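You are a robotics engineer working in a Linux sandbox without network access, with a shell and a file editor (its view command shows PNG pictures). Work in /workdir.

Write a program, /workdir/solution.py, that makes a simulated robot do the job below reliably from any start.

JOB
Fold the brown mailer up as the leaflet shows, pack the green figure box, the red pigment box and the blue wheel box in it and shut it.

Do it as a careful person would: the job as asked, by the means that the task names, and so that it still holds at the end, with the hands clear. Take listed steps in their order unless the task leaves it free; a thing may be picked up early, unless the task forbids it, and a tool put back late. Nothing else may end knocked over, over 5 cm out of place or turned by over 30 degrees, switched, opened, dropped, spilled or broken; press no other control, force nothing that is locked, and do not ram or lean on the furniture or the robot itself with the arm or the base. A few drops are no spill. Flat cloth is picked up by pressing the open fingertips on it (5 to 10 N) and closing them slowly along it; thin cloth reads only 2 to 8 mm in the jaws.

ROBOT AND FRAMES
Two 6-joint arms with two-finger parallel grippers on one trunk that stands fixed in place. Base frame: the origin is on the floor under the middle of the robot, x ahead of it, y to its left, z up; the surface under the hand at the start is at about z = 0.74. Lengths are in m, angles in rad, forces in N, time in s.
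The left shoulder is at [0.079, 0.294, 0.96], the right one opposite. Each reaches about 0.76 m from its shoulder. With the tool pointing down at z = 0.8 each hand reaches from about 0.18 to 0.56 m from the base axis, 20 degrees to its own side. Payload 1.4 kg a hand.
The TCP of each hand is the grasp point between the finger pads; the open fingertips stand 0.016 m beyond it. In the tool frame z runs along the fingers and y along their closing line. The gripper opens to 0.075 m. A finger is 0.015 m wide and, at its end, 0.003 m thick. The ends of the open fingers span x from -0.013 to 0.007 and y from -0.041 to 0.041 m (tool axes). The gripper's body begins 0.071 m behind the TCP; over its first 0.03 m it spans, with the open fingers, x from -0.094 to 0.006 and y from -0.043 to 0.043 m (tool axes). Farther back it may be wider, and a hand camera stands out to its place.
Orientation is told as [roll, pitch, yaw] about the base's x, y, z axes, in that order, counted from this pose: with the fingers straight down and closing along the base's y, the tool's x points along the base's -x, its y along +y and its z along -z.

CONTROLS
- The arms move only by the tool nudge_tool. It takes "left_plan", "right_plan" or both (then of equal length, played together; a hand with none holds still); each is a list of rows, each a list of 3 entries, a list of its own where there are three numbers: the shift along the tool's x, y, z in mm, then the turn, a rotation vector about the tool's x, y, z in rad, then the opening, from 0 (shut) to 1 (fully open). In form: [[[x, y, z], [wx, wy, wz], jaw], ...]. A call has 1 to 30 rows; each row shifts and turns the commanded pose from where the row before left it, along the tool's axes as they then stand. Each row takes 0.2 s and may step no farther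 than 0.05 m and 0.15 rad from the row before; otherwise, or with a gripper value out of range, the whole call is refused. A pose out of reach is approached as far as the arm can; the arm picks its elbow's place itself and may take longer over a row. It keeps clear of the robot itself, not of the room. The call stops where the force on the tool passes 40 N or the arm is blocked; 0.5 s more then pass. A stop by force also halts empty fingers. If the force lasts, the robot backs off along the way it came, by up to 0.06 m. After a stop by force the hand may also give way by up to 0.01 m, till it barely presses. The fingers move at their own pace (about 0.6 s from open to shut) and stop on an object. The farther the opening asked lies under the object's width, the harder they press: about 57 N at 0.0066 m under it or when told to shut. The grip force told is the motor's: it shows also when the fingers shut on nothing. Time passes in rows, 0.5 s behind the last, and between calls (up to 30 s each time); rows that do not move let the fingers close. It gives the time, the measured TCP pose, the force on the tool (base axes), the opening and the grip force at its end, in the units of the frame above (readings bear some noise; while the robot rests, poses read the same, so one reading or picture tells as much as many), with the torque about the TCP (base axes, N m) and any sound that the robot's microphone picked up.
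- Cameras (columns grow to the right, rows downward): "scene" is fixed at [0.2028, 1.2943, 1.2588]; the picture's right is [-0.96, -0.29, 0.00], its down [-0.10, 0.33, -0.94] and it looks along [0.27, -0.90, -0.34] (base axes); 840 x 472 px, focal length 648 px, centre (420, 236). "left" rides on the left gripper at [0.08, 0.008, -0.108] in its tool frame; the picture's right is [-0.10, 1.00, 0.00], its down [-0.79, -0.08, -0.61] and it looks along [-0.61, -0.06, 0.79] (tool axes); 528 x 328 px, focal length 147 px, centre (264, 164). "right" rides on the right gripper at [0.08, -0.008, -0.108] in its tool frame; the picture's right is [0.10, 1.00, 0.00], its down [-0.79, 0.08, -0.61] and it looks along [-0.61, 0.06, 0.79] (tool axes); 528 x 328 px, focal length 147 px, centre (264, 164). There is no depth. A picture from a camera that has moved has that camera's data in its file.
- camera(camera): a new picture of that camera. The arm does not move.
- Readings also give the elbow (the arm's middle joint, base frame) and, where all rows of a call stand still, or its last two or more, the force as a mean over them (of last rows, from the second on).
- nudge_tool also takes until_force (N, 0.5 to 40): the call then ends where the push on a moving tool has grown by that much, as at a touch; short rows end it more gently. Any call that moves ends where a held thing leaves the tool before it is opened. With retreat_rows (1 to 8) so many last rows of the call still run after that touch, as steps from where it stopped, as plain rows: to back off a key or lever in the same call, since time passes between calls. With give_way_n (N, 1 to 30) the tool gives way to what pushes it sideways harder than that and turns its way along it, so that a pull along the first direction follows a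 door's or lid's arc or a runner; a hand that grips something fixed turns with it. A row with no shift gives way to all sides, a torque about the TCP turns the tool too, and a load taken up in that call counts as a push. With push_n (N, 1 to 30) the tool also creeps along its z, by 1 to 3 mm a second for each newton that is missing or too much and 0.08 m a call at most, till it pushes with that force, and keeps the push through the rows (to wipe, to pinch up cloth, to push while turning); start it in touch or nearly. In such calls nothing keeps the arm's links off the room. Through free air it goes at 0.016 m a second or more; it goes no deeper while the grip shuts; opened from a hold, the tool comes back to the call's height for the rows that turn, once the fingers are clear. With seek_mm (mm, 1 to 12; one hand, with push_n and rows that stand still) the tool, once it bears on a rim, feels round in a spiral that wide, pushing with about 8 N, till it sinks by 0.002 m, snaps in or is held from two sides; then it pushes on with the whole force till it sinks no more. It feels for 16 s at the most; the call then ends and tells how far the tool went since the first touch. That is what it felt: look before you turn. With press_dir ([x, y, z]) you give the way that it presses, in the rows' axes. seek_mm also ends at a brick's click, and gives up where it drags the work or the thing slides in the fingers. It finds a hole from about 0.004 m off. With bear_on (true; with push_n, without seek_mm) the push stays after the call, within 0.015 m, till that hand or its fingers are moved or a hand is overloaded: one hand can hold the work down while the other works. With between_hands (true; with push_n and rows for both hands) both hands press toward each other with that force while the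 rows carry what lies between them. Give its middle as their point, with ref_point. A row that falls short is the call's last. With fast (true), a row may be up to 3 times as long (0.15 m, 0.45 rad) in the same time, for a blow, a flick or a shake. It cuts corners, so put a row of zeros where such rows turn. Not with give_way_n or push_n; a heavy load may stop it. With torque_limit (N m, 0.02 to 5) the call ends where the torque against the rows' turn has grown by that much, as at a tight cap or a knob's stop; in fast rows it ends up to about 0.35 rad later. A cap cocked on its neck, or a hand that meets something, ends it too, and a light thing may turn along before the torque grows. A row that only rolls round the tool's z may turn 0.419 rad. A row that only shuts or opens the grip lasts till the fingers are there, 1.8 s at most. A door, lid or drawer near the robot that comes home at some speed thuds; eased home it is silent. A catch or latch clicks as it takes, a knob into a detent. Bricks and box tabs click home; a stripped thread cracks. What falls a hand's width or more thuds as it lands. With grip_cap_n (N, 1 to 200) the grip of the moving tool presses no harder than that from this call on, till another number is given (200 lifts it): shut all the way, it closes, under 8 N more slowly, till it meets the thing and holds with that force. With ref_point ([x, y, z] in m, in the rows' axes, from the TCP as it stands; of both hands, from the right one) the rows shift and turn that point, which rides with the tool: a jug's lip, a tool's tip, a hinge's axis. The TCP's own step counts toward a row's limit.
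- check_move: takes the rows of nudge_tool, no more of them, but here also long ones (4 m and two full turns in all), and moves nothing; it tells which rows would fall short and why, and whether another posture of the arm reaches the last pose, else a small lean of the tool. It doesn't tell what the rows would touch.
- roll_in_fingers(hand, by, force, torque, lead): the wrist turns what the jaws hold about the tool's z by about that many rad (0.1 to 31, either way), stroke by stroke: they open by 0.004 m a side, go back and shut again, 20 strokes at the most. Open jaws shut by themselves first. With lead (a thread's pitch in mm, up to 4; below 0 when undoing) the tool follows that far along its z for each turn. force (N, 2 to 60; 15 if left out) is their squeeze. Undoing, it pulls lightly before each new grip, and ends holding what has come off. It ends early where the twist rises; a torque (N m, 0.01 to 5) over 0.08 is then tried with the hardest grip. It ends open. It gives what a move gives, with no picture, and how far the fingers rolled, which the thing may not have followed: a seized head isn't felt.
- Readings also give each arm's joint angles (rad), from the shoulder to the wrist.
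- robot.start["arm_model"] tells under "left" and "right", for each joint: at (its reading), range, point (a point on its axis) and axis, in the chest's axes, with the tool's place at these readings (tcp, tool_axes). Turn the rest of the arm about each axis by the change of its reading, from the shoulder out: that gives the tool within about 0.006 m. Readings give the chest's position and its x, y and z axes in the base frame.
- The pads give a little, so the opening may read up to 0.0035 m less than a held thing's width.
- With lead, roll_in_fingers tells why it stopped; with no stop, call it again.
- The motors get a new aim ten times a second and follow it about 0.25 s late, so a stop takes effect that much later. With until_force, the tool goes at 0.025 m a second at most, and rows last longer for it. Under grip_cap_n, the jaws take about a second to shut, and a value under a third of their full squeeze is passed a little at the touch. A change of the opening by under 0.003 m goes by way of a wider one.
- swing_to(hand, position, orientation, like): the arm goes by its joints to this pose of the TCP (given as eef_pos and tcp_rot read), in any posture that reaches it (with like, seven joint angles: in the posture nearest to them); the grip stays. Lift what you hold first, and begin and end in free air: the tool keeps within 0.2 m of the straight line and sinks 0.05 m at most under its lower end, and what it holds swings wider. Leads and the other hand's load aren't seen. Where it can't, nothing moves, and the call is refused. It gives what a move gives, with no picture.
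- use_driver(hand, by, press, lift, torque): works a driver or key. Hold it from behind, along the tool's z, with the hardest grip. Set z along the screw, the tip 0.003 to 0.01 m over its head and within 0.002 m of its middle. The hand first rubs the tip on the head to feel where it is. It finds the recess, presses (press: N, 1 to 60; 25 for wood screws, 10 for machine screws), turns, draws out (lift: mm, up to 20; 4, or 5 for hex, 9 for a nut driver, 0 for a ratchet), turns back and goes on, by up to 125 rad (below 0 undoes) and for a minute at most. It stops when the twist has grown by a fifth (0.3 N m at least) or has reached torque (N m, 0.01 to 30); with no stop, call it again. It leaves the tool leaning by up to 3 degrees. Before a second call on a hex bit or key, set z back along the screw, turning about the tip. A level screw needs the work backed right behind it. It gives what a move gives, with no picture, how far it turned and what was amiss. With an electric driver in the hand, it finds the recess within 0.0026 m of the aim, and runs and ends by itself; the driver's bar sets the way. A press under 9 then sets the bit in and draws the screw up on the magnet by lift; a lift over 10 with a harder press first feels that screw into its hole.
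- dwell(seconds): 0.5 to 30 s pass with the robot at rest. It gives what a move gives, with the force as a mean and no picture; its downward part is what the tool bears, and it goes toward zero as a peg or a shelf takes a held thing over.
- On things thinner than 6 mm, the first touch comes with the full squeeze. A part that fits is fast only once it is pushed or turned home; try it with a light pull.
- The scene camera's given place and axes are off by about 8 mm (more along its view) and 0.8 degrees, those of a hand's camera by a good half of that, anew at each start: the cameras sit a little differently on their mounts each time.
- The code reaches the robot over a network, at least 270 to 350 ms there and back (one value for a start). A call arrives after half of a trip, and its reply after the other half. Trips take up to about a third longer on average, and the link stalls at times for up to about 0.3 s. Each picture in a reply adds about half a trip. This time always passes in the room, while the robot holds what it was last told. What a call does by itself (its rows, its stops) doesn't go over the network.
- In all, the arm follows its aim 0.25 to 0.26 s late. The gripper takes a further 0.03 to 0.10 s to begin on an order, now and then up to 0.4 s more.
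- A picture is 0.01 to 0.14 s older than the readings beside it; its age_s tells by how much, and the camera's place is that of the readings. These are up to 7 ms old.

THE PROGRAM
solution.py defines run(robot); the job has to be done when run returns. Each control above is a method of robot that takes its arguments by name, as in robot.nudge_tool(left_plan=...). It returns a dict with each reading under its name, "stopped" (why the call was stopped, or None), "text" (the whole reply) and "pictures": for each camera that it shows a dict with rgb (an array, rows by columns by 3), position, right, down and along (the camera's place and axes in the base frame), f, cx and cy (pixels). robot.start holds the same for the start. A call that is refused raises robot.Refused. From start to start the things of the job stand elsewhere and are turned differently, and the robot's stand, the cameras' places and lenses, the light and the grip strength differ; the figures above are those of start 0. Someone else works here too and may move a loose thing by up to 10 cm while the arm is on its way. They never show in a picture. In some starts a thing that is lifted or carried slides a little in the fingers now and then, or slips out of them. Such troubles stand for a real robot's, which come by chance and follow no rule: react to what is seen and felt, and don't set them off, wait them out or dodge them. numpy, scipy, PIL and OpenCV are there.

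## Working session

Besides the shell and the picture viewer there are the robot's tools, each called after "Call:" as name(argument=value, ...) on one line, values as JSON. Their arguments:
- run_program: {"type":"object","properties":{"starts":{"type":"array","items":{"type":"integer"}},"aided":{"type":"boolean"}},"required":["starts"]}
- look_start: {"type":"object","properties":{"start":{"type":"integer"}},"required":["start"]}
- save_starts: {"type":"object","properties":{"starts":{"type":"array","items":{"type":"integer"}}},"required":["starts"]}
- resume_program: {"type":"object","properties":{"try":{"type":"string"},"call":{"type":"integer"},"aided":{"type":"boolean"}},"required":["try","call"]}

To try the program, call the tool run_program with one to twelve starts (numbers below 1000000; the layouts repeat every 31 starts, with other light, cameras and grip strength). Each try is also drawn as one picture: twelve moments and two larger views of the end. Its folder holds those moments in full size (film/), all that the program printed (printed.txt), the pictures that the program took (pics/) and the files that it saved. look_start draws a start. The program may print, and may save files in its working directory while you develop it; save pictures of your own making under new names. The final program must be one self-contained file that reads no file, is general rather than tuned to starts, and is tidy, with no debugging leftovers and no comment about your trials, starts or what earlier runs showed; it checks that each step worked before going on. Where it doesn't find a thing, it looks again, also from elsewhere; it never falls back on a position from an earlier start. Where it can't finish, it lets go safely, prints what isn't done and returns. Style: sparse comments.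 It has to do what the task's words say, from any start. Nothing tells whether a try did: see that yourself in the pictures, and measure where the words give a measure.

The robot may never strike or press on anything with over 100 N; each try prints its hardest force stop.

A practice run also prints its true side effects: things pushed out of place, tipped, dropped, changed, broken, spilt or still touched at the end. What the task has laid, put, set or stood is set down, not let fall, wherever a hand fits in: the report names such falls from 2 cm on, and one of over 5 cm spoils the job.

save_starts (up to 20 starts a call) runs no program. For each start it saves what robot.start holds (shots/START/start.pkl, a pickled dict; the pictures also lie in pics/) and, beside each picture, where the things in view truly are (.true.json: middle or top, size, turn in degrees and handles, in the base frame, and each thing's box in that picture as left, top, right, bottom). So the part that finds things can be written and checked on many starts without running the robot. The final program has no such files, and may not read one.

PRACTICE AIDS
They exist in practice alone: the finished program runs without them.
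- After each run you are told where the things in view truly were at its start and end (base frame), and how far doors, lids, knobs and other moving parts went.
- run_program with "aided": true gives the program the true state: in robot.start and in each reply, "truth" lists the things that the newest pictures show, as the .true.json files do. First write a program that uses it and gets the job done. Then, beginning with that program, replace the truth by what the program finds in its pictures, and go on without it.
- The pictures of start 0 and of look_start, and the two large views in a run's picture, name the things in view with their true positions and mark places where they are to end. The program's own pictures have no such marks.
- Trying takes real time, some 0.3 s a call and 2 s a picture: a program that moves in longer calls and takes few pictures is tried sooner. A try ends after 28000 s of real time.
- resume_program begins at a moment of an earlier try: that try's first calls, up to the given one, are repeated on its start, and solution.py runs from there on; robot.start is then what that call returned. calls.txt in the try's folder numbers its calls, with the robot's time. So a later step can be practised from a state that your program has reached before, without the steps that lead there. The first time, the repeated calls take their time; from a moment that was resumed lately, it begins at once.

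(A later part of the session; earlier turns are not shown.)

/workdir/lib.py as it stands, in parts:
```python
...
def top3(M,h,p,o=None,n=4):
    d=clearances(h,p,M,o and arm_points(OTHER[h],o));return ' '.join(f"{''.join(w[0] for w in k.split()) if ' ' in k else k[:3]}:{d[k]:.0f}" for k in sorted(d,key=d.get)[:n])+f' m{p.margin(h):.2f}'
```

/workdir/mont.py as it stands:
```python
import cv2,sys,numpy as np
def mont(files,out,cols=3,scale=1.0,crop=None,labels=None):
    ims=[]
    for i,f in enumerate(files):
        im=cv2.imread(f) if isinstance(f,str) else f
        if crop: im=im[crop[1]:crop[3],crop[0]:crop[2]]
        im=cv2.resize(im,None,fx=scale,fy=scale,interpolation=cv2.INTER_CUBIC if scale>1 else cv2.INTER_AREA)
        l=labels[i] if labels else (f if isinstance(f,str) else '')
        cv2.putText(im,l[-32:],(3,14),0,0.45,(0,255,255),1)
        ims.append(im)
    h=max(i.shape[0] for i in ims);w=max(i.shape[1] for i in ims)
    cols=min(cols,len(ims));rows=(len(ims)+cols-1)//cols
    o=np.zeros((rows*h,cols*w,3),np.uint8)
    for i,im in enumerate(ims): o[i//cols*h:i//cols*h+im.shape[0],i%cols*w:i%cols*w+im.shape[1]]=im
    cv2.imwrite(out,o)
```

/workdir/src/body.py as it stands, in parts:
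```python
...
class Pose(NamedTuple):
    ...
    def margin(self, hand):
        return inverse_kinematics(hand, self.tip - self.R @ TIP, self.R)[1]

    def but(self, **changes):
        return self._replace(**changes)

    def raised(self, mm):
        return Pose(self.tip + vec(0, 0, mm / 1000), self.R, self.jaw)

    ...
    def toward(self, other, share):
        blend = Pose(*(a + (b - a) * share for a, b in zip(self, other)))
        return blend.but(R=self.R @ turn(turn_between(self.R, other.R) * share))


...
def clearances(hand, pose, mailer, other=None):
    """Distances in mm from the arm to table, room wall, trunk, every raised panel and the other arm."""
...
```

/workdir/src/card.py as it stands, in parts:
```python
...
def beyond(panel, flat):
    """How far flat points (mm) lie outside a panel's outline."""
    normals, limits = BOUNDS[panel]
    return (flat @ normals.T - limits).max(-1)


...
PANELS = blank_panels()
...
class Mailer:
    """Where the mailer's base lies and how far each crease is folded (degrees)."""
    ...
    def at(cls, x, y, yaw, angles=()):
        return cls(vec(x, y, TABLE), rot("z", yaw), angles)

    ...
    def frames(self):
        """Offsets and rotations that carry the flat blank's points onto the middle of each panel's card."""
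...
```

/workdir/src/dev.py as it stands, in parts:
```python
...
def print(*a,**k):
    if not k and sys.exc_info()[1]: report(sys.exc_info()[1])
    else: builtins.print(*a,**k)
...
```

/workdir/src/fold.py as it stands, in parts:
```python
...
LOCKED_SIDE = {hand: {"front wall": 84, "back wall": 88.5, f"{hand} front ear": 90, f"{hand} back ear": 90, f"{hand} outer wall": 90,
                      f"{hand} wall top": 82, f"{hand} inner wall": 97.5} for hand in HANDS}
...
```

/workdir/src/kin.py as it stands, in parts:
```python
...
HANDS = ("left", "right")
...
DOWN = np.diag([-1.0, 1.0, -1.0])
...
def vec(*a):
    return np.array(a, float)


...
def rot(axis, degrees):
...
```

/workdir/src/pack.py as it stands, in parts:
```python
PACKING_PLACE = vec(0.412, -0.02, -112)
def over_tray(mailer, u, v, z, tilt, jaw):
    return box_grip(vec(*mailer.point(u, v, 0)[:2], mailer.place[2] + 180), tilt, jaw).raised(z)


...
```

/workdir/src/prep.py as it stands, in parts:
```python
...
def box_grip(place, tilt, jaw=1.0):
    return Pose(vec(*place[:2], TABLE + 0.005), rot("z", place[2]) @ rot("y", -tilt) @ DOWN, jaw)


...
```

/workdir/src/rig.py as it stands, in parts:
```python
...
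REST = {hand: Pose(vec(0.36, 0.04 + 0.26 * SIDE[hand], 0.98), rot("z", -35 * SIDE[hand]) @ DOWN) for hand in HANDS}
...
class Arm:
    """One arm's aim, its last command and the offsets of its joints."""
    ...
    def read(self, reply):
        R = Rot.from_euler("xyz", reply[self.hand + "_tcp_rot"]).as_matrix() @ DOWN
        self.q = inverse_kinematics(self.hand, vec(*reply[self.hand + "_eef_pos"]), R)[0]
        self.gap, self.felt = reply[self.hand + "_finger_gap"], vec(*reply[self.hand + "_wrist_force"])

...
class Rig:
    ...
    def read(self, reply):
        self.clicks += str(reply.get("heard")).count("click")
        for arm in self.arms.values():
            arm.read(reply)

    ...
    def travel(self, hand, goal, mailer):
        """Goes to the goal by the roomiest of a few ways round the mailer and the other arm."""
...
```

```bash
cd /workdir && cat > t5.py <<'E'
exec(open('lib.py').read())
A={**LOCKED_SIDE['left'],**LOCKED_SIDE['right'],'lid':-30,'back wall':85,'right lid wing':9}
M=Mailer.at(*PACKING_PLACE,A)
class Fake(Rig):
    def __init__(s): s.arms={h:Arm(h) for h in HANDS};s.arms['left'].aim=REST['left']
    def move(s,g,**k): s.path=g['right']
    def anchor(s,h): pass
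F=Fake()
def worst(P):
    ds=[clearances('right',p,M) for p in P]
    return round(min(v for d in ds for k,v in d.items() if 'lid' in k or 'tuck' in k)),round(min(d['room'] for d in ds))
for u,v in ((225,40),(225,15),(260,30),(280,40),(250,10)):
  for tilt in (10,20,30):
    g=over_tray(M,u,v,65,tilt,.6);o=[]
    for x in (.33,.45,.52,.58,.64):
        s=box_grip(vec(x,-.325,0),tilt,.6).raised(50)
        if s.margin('right')<.07 or g.margin('right')<.04: o.append('-');continue
        F.arms['right'].aim=s
        try: F.travel('right',g,M);o.append(worst(F.path))
        except Trouble: o.append('T')
    b=over_tray(M,170,-10,92,tilt,.6);e=over_tray(M,15,-10,92,tilt,.6);P=[g.toward(b,k) for k in np.linspace(0,1,7)]+[b.toward(e,k) for k in np.linspace(0,1,9)]
    print(u,v,tilt,top3(M,'right',g,n=3),*o,'| in',worst(P),round(min(p.margin('right') for p in P),2))
E
python t5.py
```

```text
225 40 10 rlw:18 roo:56 lid:61 m0.90 (18, 42) (18, 47) (18, 49) (18, 54) - | in (18, 56) 0.63
225 40 20 rlw:27 roo:38 tab:68 m0.85 (27, 33) (27, 25) (27, 25) (27, 25) - | in (27, 38) 0.84
225 40 30 roo:22 rlw:40 tab:67 m0.77 (40, 22) (28, 21) (40, 21) (34, 22) (32, 22) | in (40, 22) 0.72
225 15 10 rlw:37 roo:65 bw:69 m0.87 (27, 54) (27, 54) (21, 54) (20, 54) - | in (37, 65) 0.63
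225 15 20 rlw:47 roo:47 tab:68 m0.76 (43, 41) (43, 34) (33, 35) (25, 35) - | in (47, 47) 0.76
225 15 30 roo:31 rlw:57 tab:67 m0.67 (56, 27) (29, 30) (36, 31) (30, 31) (28, 31) | in (57, 31) 0.67
260 30 10 roo:27 rlw:38 tab:69 m0.84 (38, 25) (37, 21) (35, 21) (35, 21) - | in (37, 27) 0.63
260 30 20 roo:9 rlw:53 tab:68 m0.76 (53, 9) (30, 9) (46, 9) (45, 9) - | in (50, 9) 0.76
260 30 30 roo:-7 tab:67 rlw:70 m0.69 (70, -7) (44, -7) (29, -7) (24, -7) (29, -7) | in (57, -7) 0.68
280 40 10 roo:5 rlw:49 tab:69 m0.85 (49, 5) (27, 5) (48, 5) (49, 5) - | in (39, 5) 0.63
280 40 20 roo:-13 rlw:66 tab:68 m0.78 (66, -13) (40, -13) (29, -13) (26, -13) - | in (51, -13) 0.77
280 40 30 roo:-29 tab:67 rlw:84 m0.73 (84, -29) (52, -29) (44, -29) (39, -29) (40, -30) | in (57, -29) 0.69
250 10 10 roo:44 rlw:47 tab:69 m0.79 (43, 40) (33, 38) (31, 38) (26, 38) - | in (47, 44) 0.63
250 10 20 roo:26 rlw:60 tab:68 m0.70 (59, 24) (24, 26) (39, 26) (36, 26) - | in (57, 26) 0.7
250 10 30 roo:10 tab:67 rlw:74 m0.62 (74, 9) (39, 10) (21, 10) (22, 10) (21, 10) | in (57, 10) 0.62
```

```bash
cd /workdir && sed -i '/^for u,v in/,$d' t5.py && cat >> t5.py <<'E'
for u,v,back in ((230,0,0),(230,0,30),(230,0,50),(230,-10,30),(215,-10,30)):
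  for tilt in (10,20,30):
    g=over_tray(M,u,v,65,tilt,.6);g=g.but(R=rot('z',-back)@g.R);o=[]
    for x in (.33,.45,.52,.58,.64):
        s=box_grip(vec(x,-.325,0),tilt,.6).raised(50)
        if s.margin('right')<.07 or g.margin('right')<.04: o.append('-');continue
        F.arms['right'].aim=s
        try: F.travel('right',g,M);o.append(worst(F.path))
        except Trouble: o.append('T')
    b=over_tray(M,170,-10,92,tilt,.6);e=over_tray(M,15,-10,92,tilt,.6);P=[g.toward(b,k) for k in np.linspace(0,1,7)]+[b.toward(e,k) for k in np.linspace(0,1,9)]
    print(u,v,back,tilt,top3(M,'right',g,n=2),*o,'| in',worst(P),round(min(p.margin('right') for p in P),2),round(min(clearances('right',p,M)['trunk'] for p in P)))
E
python t5.py
```

```text
230 0 0 10 rlw:52 roo:66 m0.80 (38, 56) (28, 54) (22, 54) (19, 54) - | in (52, 66) 0.63 125
230 0 0 20 roo:48 rlw:60 m0.69 (53, 42) (43, 35) (34, 36) (28, 36) - | in (57, 48) 0.69 118
230 0 0 30 roo:32 tab:67 m0.60 (68, 29) (30, 31) (38, 32) (31, 32) (28, 32) | in (57, 32) 0.6 111
230 0 30 10 rlw:38 tab:69 m0.80 (38, 66) (29, 54) (20, 54) (16, 54) - | in (35, 98) 0.63 79
230 0 30 20 rlw:57 tru:63 m0.63 (57, 65) (43, 54) (31, 54) (23, 54) - | in (52, 86) 0.63 63
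230 0 30 30 tru:50 tab:67 m0.46 (76, 64) (29, 65) (41, 54) (34, 54) (29, 54) | in (57, 76) 0.46 50
230 0 50 10 rlw:49 tru:64 m0.80 (44, 72) (31, 54) (20, 54) (16, 54) - | in (34, 100) 0.63 64
230 0 50 20 tru:45 rlw:68 m0.61 (64, 71) (41, 54) (26, 54) (23, 54) - | in (52, 90) 0.61 45
230 0 50 30 tru:29 tab:67 m0.42 (83, 70) (29, 67) (33, 54) (23, 54) (67, 54) | in (57, 82) 0.42 29
230 -10 30 10 rlw:44 tab:69 m0.77 (44, 67) (30, 54) (28, 54) (15, 54) - | in (41, 100) 0.63 69
230 -10 30 20 tru:54 rlw:63 m0.59 (63, 66) (44, 54) (29, 54) (22, 54) - | in (57, 89) 0.59 54
230 -10 30 30 tru:41 tab:67 m0.43 (82, 65) (29, 65) (34, 54) (25, 54) (23, 54) | in (57, 79) 0.43 41
215 -10 30 10 rlw:36 tab:69 m0.80 (36, 68) (27, 54) (20, 54) (5, 54) - | in (36, 106) 0.63 75
215 -10 30 20 rlw:54 tru:60 m0.63 (54, 67) (38, 54) (23, 54) (21, 54) - | in (53, 93) 0.63 60
215 -10 30 30 tru:46 tab:67 m0.45 (72, 66) (23, 67) (36, 54) (22, 54) (60, 54) | in (57, 84) 0.45 46
```

```bash
cd /workdir && sed -i '/^for u,v,back in/,$d' t5.py && cat >> t5.py <<'E'
for via in ((.38,-.29,0),(.36,-.27,0),(.36,-.28,30),(.36,-.27,-15)):
  for tilt in (10,20,30):
    g=box_grip(vec(*via),tilt,.6).raised(60);o=[]
    for x in (.33,.45,.52,.58,.64):
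        s=box_grip(vec(x,-.315,0),tilt,.6).raised(50)
        if s.margin('right')<.07 or g.margin('right')<.04: o.append('-');continue
        F.arms['right'].aim=s
        try: F.travel('right',g,M);o.append(worst(F.path))
        except Trouble: o.append('T')
    Q=[g,over_tray(M,230,0,65,tilt,.6),over_tray(M,170,-10,92,tilt,.6)];P=[a.toward(b,k) for a,b in zip(Q,Q[1:]) for k in np.linspace(0,1,9)]
    print(via,tilt,*o,'| in',worst(P),round(min(p.margin('right') for p in P),2),round(min(clearances('right',p,M)['trunk'] for p in P)))
E
python t5.py
```

```text
(0.38, -0.29, 0) 10 (37, 69) (37, 69) (37, 67) (37, 66) - | in (21, 65) 0.8 101
(0.38, -0.29, 0) 20 (41, 69) (40, 69) (38, 67) (36, 66) - | in (35, 48) 0.69 84
(0.38, -0.29, 0) 30 (51, 69) (45, 69) (39, 67) (37, 66) (37, 66) | in (51, 32) 0.54 68
(0.36, -0.27, 0) 10 (24, 75) (24, 71) (24, 64) (24, 64) - | in (22, 66) 0.8 89
(0.36, -0.27, 0) 20 (37, 75) (29, 72) (21, 69) (33, 64) - | in (37, 48) 0.67 70
(0.36, -0.27, 0) 30 (54, 75) (36, 73) (27, 69) (23, 68) (20, 67) | in (54, 32) 0.49 54
(0.36, -0.28, 30) 10 (36, 65) (34, 61) (33, 61) (32, 61) - | in (29, 60) 0.8 105
(0.36, -0.28, 30) 20 (54, 55) (27, 55) (43, 48) (42, 48) - | in (47, 44) 0.69 88
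(0.36, -0.28, 30) 30 (74, 46) (39, 46) (28, 46) (28, 46) (29, 46) | in (65, 30) 0.56 73
(0.36, -0.27, -15) 10 (41, 69) (40, 68) (34, 67) (25, 66) - | in (24, 66) 0.8 84
(0.36, -0.27, -15) 20 (44, 69) (39, 70) (32, 68) (25, 67) - | in (38, 48) 0.66 66
(0.36, -0.27, -15) 30 (53, 70) (39, 72) (30, 69) (24, 68) (21, 64) | in (53, 32) 0.48 49
```

```bash
cd /workdir && sed -i '/^for via in/,$d' t5.py && cat >> t5.py <<'E'
for via in (None,(.37,-.295,15),(.37,-.3,25)):
  for tilt in (10,20,30):
    g=box_grip(vec(*via),24,.6).raised(60) if via else over_tray(M,235,5,65,24,.6);o=[]
    for x in (.33,.45,.52,.58,.64):
        s=box_grip(vec(x,-.315,0),tilt,.6).raised(50)
        if s.margin('right')<.07 or g.margin('right')<.04: o.append('-');continue
        F.arms['right'].aim=s
        try: F.travel('right',g,M);o.append(worst(F.path))
        except Trouble: o.append('T')
    Q=[g,over_tray(M,230,0,65,24,.6),over_tray(M,170,-10,92,tilt,.6)];P=[a.toward(b,k) for a,b in zip(Q,Q[1:]) for k in np.linspace(0,1,9)]
    print(via,tilt,*o,'| in',worst(P),round(min(p.margin('right') for p in P),2),round(min(clearances('right',p,M)['trunk'] for p in P)))
E
python t5.py
```

```text
None 10 (55, 33) (42, 35) (33, 35) (33, 35) - | in (60, 35) 0.66 115
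None 20 (58, 33) (45, 35) (33, 35) (29, 35) - | in (62, 35) 0.66 115
None 30 (60, 33) (23, 35) (31, 35) (28, 35) (25, 35) | in (62, 35) 0.66 115
(0.37, -0.295, 15) 10 (53, 67) (39, 65) (34, 65) (31, 65) - | in (53, 39) 0.64 79
(0.37, -0.295, 15) 20 (53, 67) (41, 66) (34, 65) (33, 65) - | in (53, 39) 0.64 79
(0.37, -0.295, 15) 30 (53, 66) (43, 67) (36, 66) (33, 65) (33, 65) | in (53, 39) 0.64 79
(0.37, -0.3, 25) 10 (60, 43) (40, 43) (34, 43) (33, 43) - | in (55, 33) 0.65 87
(0.37, -0.3, 25) 20 (60, 43) (42, 43) (35, 43) (34, 43) - | in (55, 33) 0.65 87
(0.37, -0.3, 25) 30 (60, 43) (44, 43) (37, 43) (34, 43) (32, 43) | in (55, 33) 0.65 87
```

```bash
cd /workdir && sed -i '/^for via in/,$d' t5.py && cat >> t5.py <<'E'
def boxgap(P,tilt):
    pts=np.array([(a,b,c) for a in np.linspace(-.05,.05,9) for b in (-.028,0,.028) for c in (-.005,.011)])@(rot('y',-tilt)@DOWN);best=(999,'')
    for p in P:
        w=p.tip+pts@p.R.T
        for i,(name,o,R) in enumerate(zip(PANELS,*M.frames())):
            l=(w-o)@R;best=min(best,(round(np.hypot(np.maximum(beyond(i,l[:,:2]*1000),0),l[:,2]*1000).min()),name[-4:]))
    return best
F.arms['right'].aim=box_grip(vec(.567,-.32,0),10,.6).raised(50);F.travel('right',over_tray(M,225,40,65,10,.6),M);print('old',worst(F.path),boxgap(F.path,10))
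for via in (None,(.37,-.3,20)):
  for tilt in (10,30):
    g=box_grip(vec(*via),24,.6).raised(55) if via else over_tray(M,235,5,60,24,.6);o=[]
    for x in (.33,.45,.52,.58,.64):
        s=box_grip(vec(x,-.315,0),tilt,.6).raised(50)
        if s.margin('right')<.07: continue
        F.arms['right'].aim=s;F.travel('right',g,M);o.append((worst(F.path)[0],boxgap(F.path,tilt)[0],len(F.path)))
    Q=[g,over_tray(M,230,0,65,24,.6),over_tray(M,170,-10,92,tilt,.6),over_tray(M,15,-10,92,tilt,.6)];P=[a.toward(b,k) for a,b in zip(Q,Q[1:]) for k in np.linspace(0,1,9)]
    print(via,tilt,*o,'| in',worst(P),boxgap(P,tilt))
E
python t5.py
```

```text
old (18, 56) (0, 'wing')
None 10 (54, 70, 13) (40, 34, 21) (31, 15, 29) (32, 4, 42) | in (57, 35) (17, ' top')
None 30 (58, 72, 13) (23, 63, 13) (31, 20, 21) (27, 7, 25) (22, 2, 34) | in (57, 35) (17, ' top')
(0.37, -0.3, 20) 10 (56, 79, 5) (41, 77, 13) (36, 73, 21) (34, 70, 34) | in (55, 36) (17, ' top')
(0.37, -0.3, 20) 30 (56, 87, 6) (45, 87, 5) (38, 84, 10) (36, 82, 17) (33, 81, 26) | in (55, 36) (17, ' top')
```

```bash
cd /workdir && cat src/pack.py && cat final && cat x
```

```text
PACKING_PLACE = vec(0.412, -0.02, -112)


def over_tray(mailer, u, v, z, tilt, jaw):
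    return box_grip(vec(*mailer.point(u, v, 0)[:2], mailer.place[2] + 180), tilt, jaw).raised(z)


def lies_in_tray(cell, name):
    cell.travel("right", over_tray(cell.mailer, -25, -10, 100, 10, 1.0), cell.mailer)
    view = cell.picture("right")
    spots = np.array([cell.mailer.point(u, v, 35) for u in range(-90, 91, 4) for v in range(-56, 57, 4)])
    return box_colour(name, view.sample(view.log, view.project(spots))).sum() * 16 > 0.2 * np.prod(BOXES[name])


def pack_box(cell, name, floor):
    """Carries a box round the lid and sets it down in the middle of the tray, floor mm above the table."""
    tilt = pick_box(cell, name, locate_boxes(cell, [name])[name], (10, 20, 30))
    jaw = cell.arms["right"].aim.jaw
    cell.travel("right", over_tray(cell.mailer, 225, 40, 65, tilt, jaw), cell.mailer)
    if holds_box(cell, name):
        cell.move({"right": [over_tray(cell.mailer, u, -10, 92, tilt, jaw) for u in (170, 15)]}, step=24)
    if holds_box(cell, name):
        # The box may hide too much of the tray for a new measurement; then the last one stands.
        with suppress(Trouble):
            cell.observe(["right", "left", "scene"])
        down = over_tray(cell.mailer, 15, -2, floor, tilt, jaw)
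        free = down.but(jaw=(BOXES[name][1] + 7) / 75)
        cell.move({"right": [down.raised(90 - floor), down, down.pressing(2), free, free, free, free.raised(100 - floor)]}, step=10)


def pack_boxes(cell):
    rest(cell)
    hold_side(cell, "left", PACKING_PLACE)
    release(cell, "left", 70)
    rest(cell, ["left"])
    look_from_side(cell, "right", {})
    for name in BOXES:
        for _ in range(3):
            if name not in cell.packed and not lies_in_tray(cell, name):
                pack_box(cell, name, 3 + BOX_HEIGHT * len(cell.packed))
            elif name not in cell.packed:
                cell.packed.append(name)
        if name not in cell.packed:
            raise Trouble(f"the {name} is not in the tray")
#!/bin/sh
cd /workdir; for p in $(cat parts); do cat src/$p.py; done > solution.py
#!/usr/bin/env python
"""./x 'body of main(c)' [-r RUN:mark] [-s fn,fn] [-d dry args...]"""
import sys,os,glob,pickle,base64
a=sys.argv[1:];dry=a[a.index('-d')+1:] if '-d' in a else None;a=a[:a.index('-d')] if dry is not None else a;R=None
if '-r' in a:
    run,m=a[a.index('-r')+1].split(':');d=glob.glob(f'runs/{run}*')[0];m,*at=m.split('@');n,st=pickle.load(open(d+'/marks.pkl','rb'))[m]
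    if at:
        n=int(at[0]);s=pickle.loads(st);s['aims']=[x[2] for x in pickle.load(open(d+'/calls.pkl','rb')) if x[0]<=n][-1];st=pickle.dumps(s)
    R=(n,base64.b64encode(st));print('resume',d[5:],n)
S=[s[:12] for s in a[a.index('-s')+1].split(',')] if '-s' in a else []
src=''.join(open(f'src/{f}.py').read() for f in open('parts').read().split()+['dev'])
open('solution.py','w').write(src+f'RESUME={R}\nSPLIT={S}\ndef main(c):\n    '+a[0].replace('\n','\n    ')+'\n')
if dry is not None: os.execvp('python',['python','dry.py']+dry)
```

```bash
cd /workdir && cat src/steps.py
```

```text
STEPS = (("find the mailer", survey), ("move the boxes aside", clear_boxes), ("slide the mailer into reach", place_blank),
         ("fold the back wall up", fold_back_wall), ("fold the front wall up", fold_front_wall),
         ("fold and lock the right side", build_right_side), ("fold and lock the left side", build_left_side),
         ("pack the boxes", pack_boxes), ("fold the lid's wings and tuck flap", fold_lid_flaps), ("shut the lid", shut_lid))
CREASE_SPANS = {"back wall": (0, 95), "front wall": (0, 88), "lid": (-55, 92), "tuck flap": (-15, 100), "outer wall": (0, 90),
                "inner wall": (0, 100), "wall top": (0, 90), "front ear": (-30, 110), "back ear": (-30, 110), "lid wing": (0, 100)}
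ATTEMPTS = 4


def put_box_back(cell):
    arm, down = cell.arms["right"], cell.picked_at
    if down is not None and abs(arm.aim.jaw - down.jaw) < 1e-6 and arm.pose.jaw > down.jaw + 0.04:
        cell.travel("right", down.raised(50), cell.mailer)
        cell.move({"right": [down] * 2 + [down.but(jaw=1.0)] * 2}, step=12)


def let_go(cell):
    """Frees both hands, a holding one last, and brings them to rest."""
    with suppress(Trouble, cell.robot.Refused):
        put_box_back(cell)
    for hand in sorted(HANDS, key=lambda hand: hand in cell.holds):
        arm = cell.arms[hand]
        with suppress(Trouble, cell.robot.Refused):
            release(cell, hand, 60, min(1.0, arm.pose.jaw + 0.4) if arm.gap > 0.001 else 0.0)
        with suppress(Trouble, cell.robot.Refused):
            rest(cell, [hand])
    cell.holds.clear()


def take_stock(cell):
    """Measures the mailer's place and every crease that can still move."""
    rest(cell)
    mailer = cell.mailer = Mailer.at(*cell.mailer.place, cell.mailer.angles)
    spans = {name: span for name in PANELS for kind, span in CREASE_SPANS.items() if name.endswith(kind) and name not in cell.locked}
    sprung = [mailer.folded({"back wall": wall, "lid": lid}) for wall, lid in ((0, 0), (5, 45), (60, -30)) if not cell.locked]
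    cell.observe(["scene", "left", "right"], {name: span for name, span in spans.items() if name in CREASE_SPANS},
                 mm=15, degrees=8, options=[mailer] + sprung)
    squared = Mailer.at(*np.clip(cell.mailer.place, (0.4, -0.1, -105), (0.5, 0.15, -75)))
    for hand in HANDS:
        cell.travel(hand, above_side(squared, hand), cell.mailer)
        cell.observe([hand, "scene"], {name: span for name, span in spans.items() if name.startswith(hand)}, mm=10)
        rest(cell, [hand])


def attempt(cell, task, step):
    for count in range(ATTEMPTS):
        try:
            if count and step not in (survey, clear_boxes, place_blank):
                take_stock(cell)
            step(cell)
            return True
        except (Trouble, cell.robot.Refused) as trouble:
            print(f"Could not {task}: {trouble}")
            let_go(cell)
    return False


def run(robot):
    cell = Cell(robot)
    for number, (task, step) in enumerate(STEPS):
        if not attempt(cell, task, step):
            print("Not done: " + "; ".join(task for task, _ in STEPS[number:]))
            return
    print("The mailer is folded, packed and shut.")
```

```bash
cd /workdir && cat src/prep.py
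```

```text
WORK_PLACE = vec(0.378, 0.068, -127)
WORK_EDGE, PARKING_LINE = -0.262, -0.325
DRAG_STAGES = 7
BOX_GRIP, FULL_GRIP = 16, 200
BOX_VIEWPOINTS = ((0.5, -0.16, 24), (0.34, -0.16, 24), (0.32, -0.26, 4), (0.31, -0.11, 0), (0.6, -0.05, 24), (0.6, -0.28, 24),
                  (0.45, 0.05, 24), (0.3, -0.3, 24), (0.46, -0.24, 6))


def within_reach(hand, pose, least=0):
    """The pose, leaning away from the shoulder as far as the reach demands."""
    axis = unit(np.cross(pose.tip - vec(0.06, 0.3 * SIDE[hand], 0), (0, 0, 1)))
    for lean in range(least, 57, 2):
        leant = pose.but(R=turn(axis * np.radians(lean)) @ pose.R)
        if leant.margin(hand) > 0.12:
            break
    return leant


def leaning(hand, point, heading=0.0, least=0):
    return within_reach(hand, Pose(point, rot("z", heading) @ DOWN), least)


def rest(cell, hands=HANDS):
    """Relative rows drift in the long run, so each rest sets the command anew."""
    for hand in hands:
        cell.arms[hand].anchored = False
        cell.travel(hand, REST[hand], cell.mailer)


def locate_blank(cell):
    for shift in (None, (0.1, -0.04, 0), (0.04, 0.1, 0.02)):
        for hand in HANDS if shift else ():
            cell.travel(hand, leaning(hand, REST[hand].tip + shift), cell.mailer)
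        views = [cell.picture(name) for name in ("scene", *HANDS)]
        cell.expect(find_blank(views), 20, 5)
        if cell.fit(views, (30, 20, 12, 8, 5, 3, 3), learn=True) > 0.6:
            return
    raise Trouble("the flat mailer was not found")


def calibrate(cell, count, seed):
    """Learns the arms' errors by looking at the flat blank from many postures."""
    random = np.random.default_rng(seed)
    for hand in HANDS:
        side, other, seen = SIDE[hand], arm_points(OTHER[hand], REST[OTHER[hand]]), 0
        for _ in range(500):
            x, y, z, lean, tilt, heading = random.uniform((0.3, 0.0, 0.8, -35, -10, -75), (0.55, 0.18, 0.92, 55, 45, 50))
            pose = Pose(vec(x, 0.6 * cell.mailer.origin[1] + side * y, z),
                        rot("x", -side * lean) @ rot("y", -tilt) @ rot("z", side * heading) @ DOWN, 0.5)
            if pose.margin(hand) > 0.2 and min(clearances(hand, pose, cell.mailer, other).values()) > 45:
                cell.travel(hand, pose, cell.mailer)
                if cell.fit([cell.picture(hand)], (20, 12, 8, 5, 3, 3), learn=True) < 0.6:
                    locate_blank(cell)
                seen += 1
            if seen == count:
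                break
        rest(cell, [hand])


def survey(cell):
    for hand in HANDS:
        cell.anchor(hand)
    cell.move(REST)
    locate_blank(cell)
    calibrate(cell, 6, 1)


def locate_boxes(cell, names):
    places = {}
    for x, y, lean in BOX_VIEWPOINTS:
        pose = leaning("right", vec(x, y, 0.93), least=lean).but(jaw=1.0)
        if any(gap < 6 for name, gap in clearances("right", pose, cell.mailer).items() if name in PANELS):
            continue
        cell.travel("right", pose, cell.mailer)
        for camera in ("right", "scene"):
            view = cell.picture(camera)
            found = {name: find_box(view, name) for name in names if camera == "right" or name not in places}
            places.update({name: place for name, place in found.items() if place is not None})
            if len(places) == len(names):
                return places
    raise Trouble("not found: " + ", ".join(name for name in names if name not in places))


def box_grip(place, tilt, jaw=1.0):
    return Pose(vec(*place[:2], TABLE + 0.005), rot("z", place[2]) @ rot("y", -tilt) @ DOWN, jaw)


def choose_grip(cell, place, tilts):
    """The heading and tilt at which the right hand can take a box across its width, or None."""
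    options = []
    for heading in (place[2], place[2] + 180):
        for tilt in tilts:
            pose = box_grip(vec(*place[:2], heading), tilt)
            margin = min(pose.raised(mm).margin("right") for mm in (0, 70))
            room = clearances("right", pose, cell.mailer)
            if margin > 0.07 and room["trunk"] > 20:
                squeeze = max(0, *(-gap if name == "room" else 4 * (8 - gap) for name, gap in room.items() if name != "table"))
                options.append((abs(tilt) + 2 * squeeze - 40 * min(margin, 0.3), heading, tilt))
    return min(options)[1:] if options else None


def pull_box(cell, place):
    """Draws a box to where it can be gripped, with a fingertip pressed on it."""
    def ease(pose):
        room = clearances("right", pose, cell.mailer)
        return min(300 * pose.margin("right"), room["trunk"], room["room"] + 25, 30) - 10 * pose.R[2, 2]

    top, up = vec(*place[:2], TABLE + 0.019), vec(0, 0, 0.04)
    way = vec(0.4, -0.22, top[2]) - top
    way *= min(1, 0.14 / np.linalg.norm(way))
    points = [top + up, *np.linspace(top, top + way, 4), top + way + up]
    paths = [[leaning("right", point, heading) for point in points] for heading in range(-90, 91, 30)]
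    above, *slide, clear = max(paths, key=lambda path: min(map(ease, path)))
    pulling = [pose.but(force=3 * unit(way) - (0, 0, 5)) for pose in slide[1:]]
    cell.travel("right", above, cell.mailer)
    cell.move({"right": [slide[0], slide[0].pressing(5), *pulling, slide[-1], clear]}, step=10)


def pick_box(cell, name, place, tilts):
    """Lifts a box with one of these tilts of the hand, and returns the tilt."""
    width = BOXES[name][1]
    for _ in range(8):
        grip = choose_grip(cell, place, tilts)
        if grip is None:
            pull_box(cell, place)
            place = locate_boxes(cell, [name])[name]
            continue
        heading, tilt = grip
        cell.travel("right", box_grip(vec(*place[:2], heading), tilt).raised(65), cell.mailer)
        near = find_box(cell.picture("right"), name)
        if near is None:
            near = locate_boxes(cell, [name])[name]
            cell.travel("right", box_grip(vec(*place[:2], heading), tilt).raised(65), cell.mailer)
        near[2] = heading + (near[2] - heading + 90) % 180 - 90
        pose = box_grip(near, tilt)
        if np.linalg.norm((near - place)[:2]) > 0.02 or abs(near[2] - heading) > 15 or pose.margin("right") < 0.04:
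            place = near
            continue
        shut = pose.but(jaw=(width - 9) / 75)
        cell.move({"right": [pose.raised(25), pose, pose] + [shut] * 6 + [shut.raised(50)]}, step=12, grip_cap_n=BOX_GRIP)
        if holds_box(cell, name):
            cell.picked_at = shut
            return tilt
        cell.move({"right": [shut, pose, pose, pose.raised(60)]}, step=12)
        place = locate_boxes(cell, [name])[name]
    raise Trouble(f"the {name} could not be picked up")


def holds_box(cell, name):
    return -6.5 < cell.arms["right"].gap * 1000 - BOXES[name][1] < 4


def parking_place(name, places, nearest):
    """A free place for a box beside the work area."""
    def gap(place):
        own = np.float32(footprint(place, vec(*BOXES[name]) + (0, 30)) * 1000)
        rims = [np.linspace(a, b, 8) for other in places if other != name
                for corners in [footprint(places[other], vec(*BOXES[other]) + (0, 30)) * 1000] for a in corners for b in corners]
        return min(-cv2.pointPolygonTest(own, tuple(point), True) for point in np.vstack(rims))

    options = [vec(x, PARKING_LINE, 0) for x in np.arange(nearest + BOXES[name][0] / 2000, 0.67, 0.01)]
    return max(options, key=lambda place: min(gap(place), 10) - 10 * place[0])


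def clear_boxes(cell):
    """Moves the boxes out of the area that the folding needs."""
    for _ in range(7):
        places = locate_boxes(cell, BOXES)
        outlines = {name: footprint(places[name], BOXES[name]) for name in BOXES}
        waiting = [name for name in BOXES if outlines[name][:, 1].max() > WORK_EDGE]
        if not waiting:
            return
        name = min(waiting, key=lambda name: np.linalg.norm(places[name][:2] - (0.35, -0.35)))
        nearest = np.clip(min(outline[:, 0].min() for outline in outlines.values()), 0.26, 0.31)
        goal = parking_place(name, places, nearest)
        tilts = [tilt for tilt in range(-20, 41, 10) if min(box_grip(goal, tilt).raised(mm).margin("right") for mm in (0, 60)) > 0.07]
        tilt = pick_box(cell, name, places[name], tilts)
        down, free = box_grip(goal, tilt, cell.arms["right"].aim.jaw), box_grip(goal, tilt)
        cell.travel("right", down.raised(50), cell.mailer)
        if holds_box(cell, name):
            cell.move({"right": [down, down]}, step=12)
            if cell.arms["right"].pose.tip[2] > down.tip[2] + 0.009:
                raise Trouble(f"the place for the {name} is not free")
            cell.move({"right": [free, free]})
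        cell.move({"right": free.raised(60)}, step=12)


def drag_paths(cell, goal):
    """For two fingertips pressed on the blank: their poses while it slides to the goal, or None."""
    stages = [Mailer.at(*place) for place in np.linspace(cell.mailer.place, goal, DRAG_STAGES)]
    swing = np.linspace(-0.5, 0.5, DRAG_STAGES) * (goal[2] - cell.mailer.place[2])
    spots = [(u, v) for u in (-70, 0, 70) for v in range(-100, 281, 48)] + [(u, v) for u in (-220, -140, 140, 220) for v in (-30, 30)]
    options = {hand: [] for hand in HANDS}
    for hand in HANDS:
        for spot in spots:
            points = np.array([stage.point(*spot, 4) for stage in stages])
            if points[:, 0].min() > 0.335 and np.linalg.norm(points[:, :2] - (0.06, 0.3 * SIDE[hand]), axis=1).max() < 0.585:
                options[hand].append(points)
    middle = np.array([stage.point(0, 60, 4) for stage in stages])
    pairs = [(np.linalg.norm((a + b) / 2 - middle, axis=1).max() - 2 * min((a - b)[:, 1].min(), 0.22), i, j)
             for i, a in enumerate(options["left"]) for j, b in enumerate(options["right"]) if (a - b)[:, 1].min() > 0.13]
    for _, *chosen in sorted(pairs)[:5]:
        paths = {hand: [leaning(hand, point, heading, 15) for point, heading in zip(options[hand][i], swing)]
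                 for hand, i in zip(HANDS, chosen)}
        if all(clearances("left", a, cell.mailer, arm_points("right", b))["other arm"] > 15 for a, b in zip(*paths.values())):
            return paths
    return None


def strained(cell):
    return any(np.linalg.norm(arm.felt) > 22 for arm in cell.arms.values())


def drag(cell, paths, push):
    """Slides the blank along under two fingertips, and stops early if one of them digs in."""
    press = vec(0, 0, -push)
    for hand in HANDS:
        cell.travel(hand, paths[hand][0].raised(30), cell.mailer)
    cell.move({hand: [path[0], path[0].but(force=press)] for hand, path in paths.items()}, step=10)
    for i in range(1, DRAG_STAGES):
        cell.move({hand: path[i].but(force=press + 0.6 * push * unit(path[i].tip - path[i - 1].tip + 1e-9))
                   for hand, path in paths.items()}, step=10)
        if strained(cell):
            break
    for _ in range(3):
        lags = {hand: np.clip(paths[hand][i].tip - arm.pose.tip, -0.012, 0.012) * (1, 1, 0) for hand, arm in cell.arms.items()}
        if max(map(np.linalg.norm, lags.values())) > 0.004 and not strained(cell):
            cell.move({hand: arm.aim.but(tip=arm.aim.tip + lags[hand]) for hand, arm in cell.arms.items()}, step=5)
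    cell.move({hand: [cell.arms[hand].pose.but(force=press, jaw=0.0), *(within_reach(hand, path[i].raised(mm)) for mm in (10, 70))]
               for hand, path in paths.items()}, step=15)


def place_blank(cell):
    """Slides and turns the flat blank to the work place; wide turns are made further left, away from the boxes."""
    weights, most, slip = vec(1, 1, 0.0025), vec(0.02, 0.02, 12), 0.0
    rest(cell)
    locate_blank(cell)
    for _ in range(20):
        place = cell.mailer.place
        way = WORK_PLACE - place
        way[2] = (way[2] + 200) % 360 - 200
        if np.linalg.norm(way[:2]) < 0.012 and abs(way[2]) < 3.5:
            return calibrate(cell, 9, 2)
        if abs(way[2]) > 50:
            way[2] = np.sign(way[2]) * 45
            way[:2] = vec(0.44, 0.09) - Mailer.at(*place[:2], place[2] + way[2]).point(0, 70, 0)[:2]
        else:
            # The fingertips slip on the card, so they go farther by the share that was lost last time.
            way += np.clip(slip * way, -most, most)
        for way in np.outer((1, 0.7, 0.45, 0.25), way):
            paths = drag_paths(cell, place + way)
            if paths:
                break
        else:
            raise Trouble("the mailer is out of reach")
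        drag(cell, paths, 7 + slip)
        rest(cell)
        locate_blank(cell)
        gained = (cell.mailer.place - place + 180) % 360 - 180
        slip = 1 / np.clip((gained * weights) @ (way * weights) / np.sum((way * weights) ** 2), 1 / 3, 1) - 1
    raise Trouble("the mailer would not slide into place")
```

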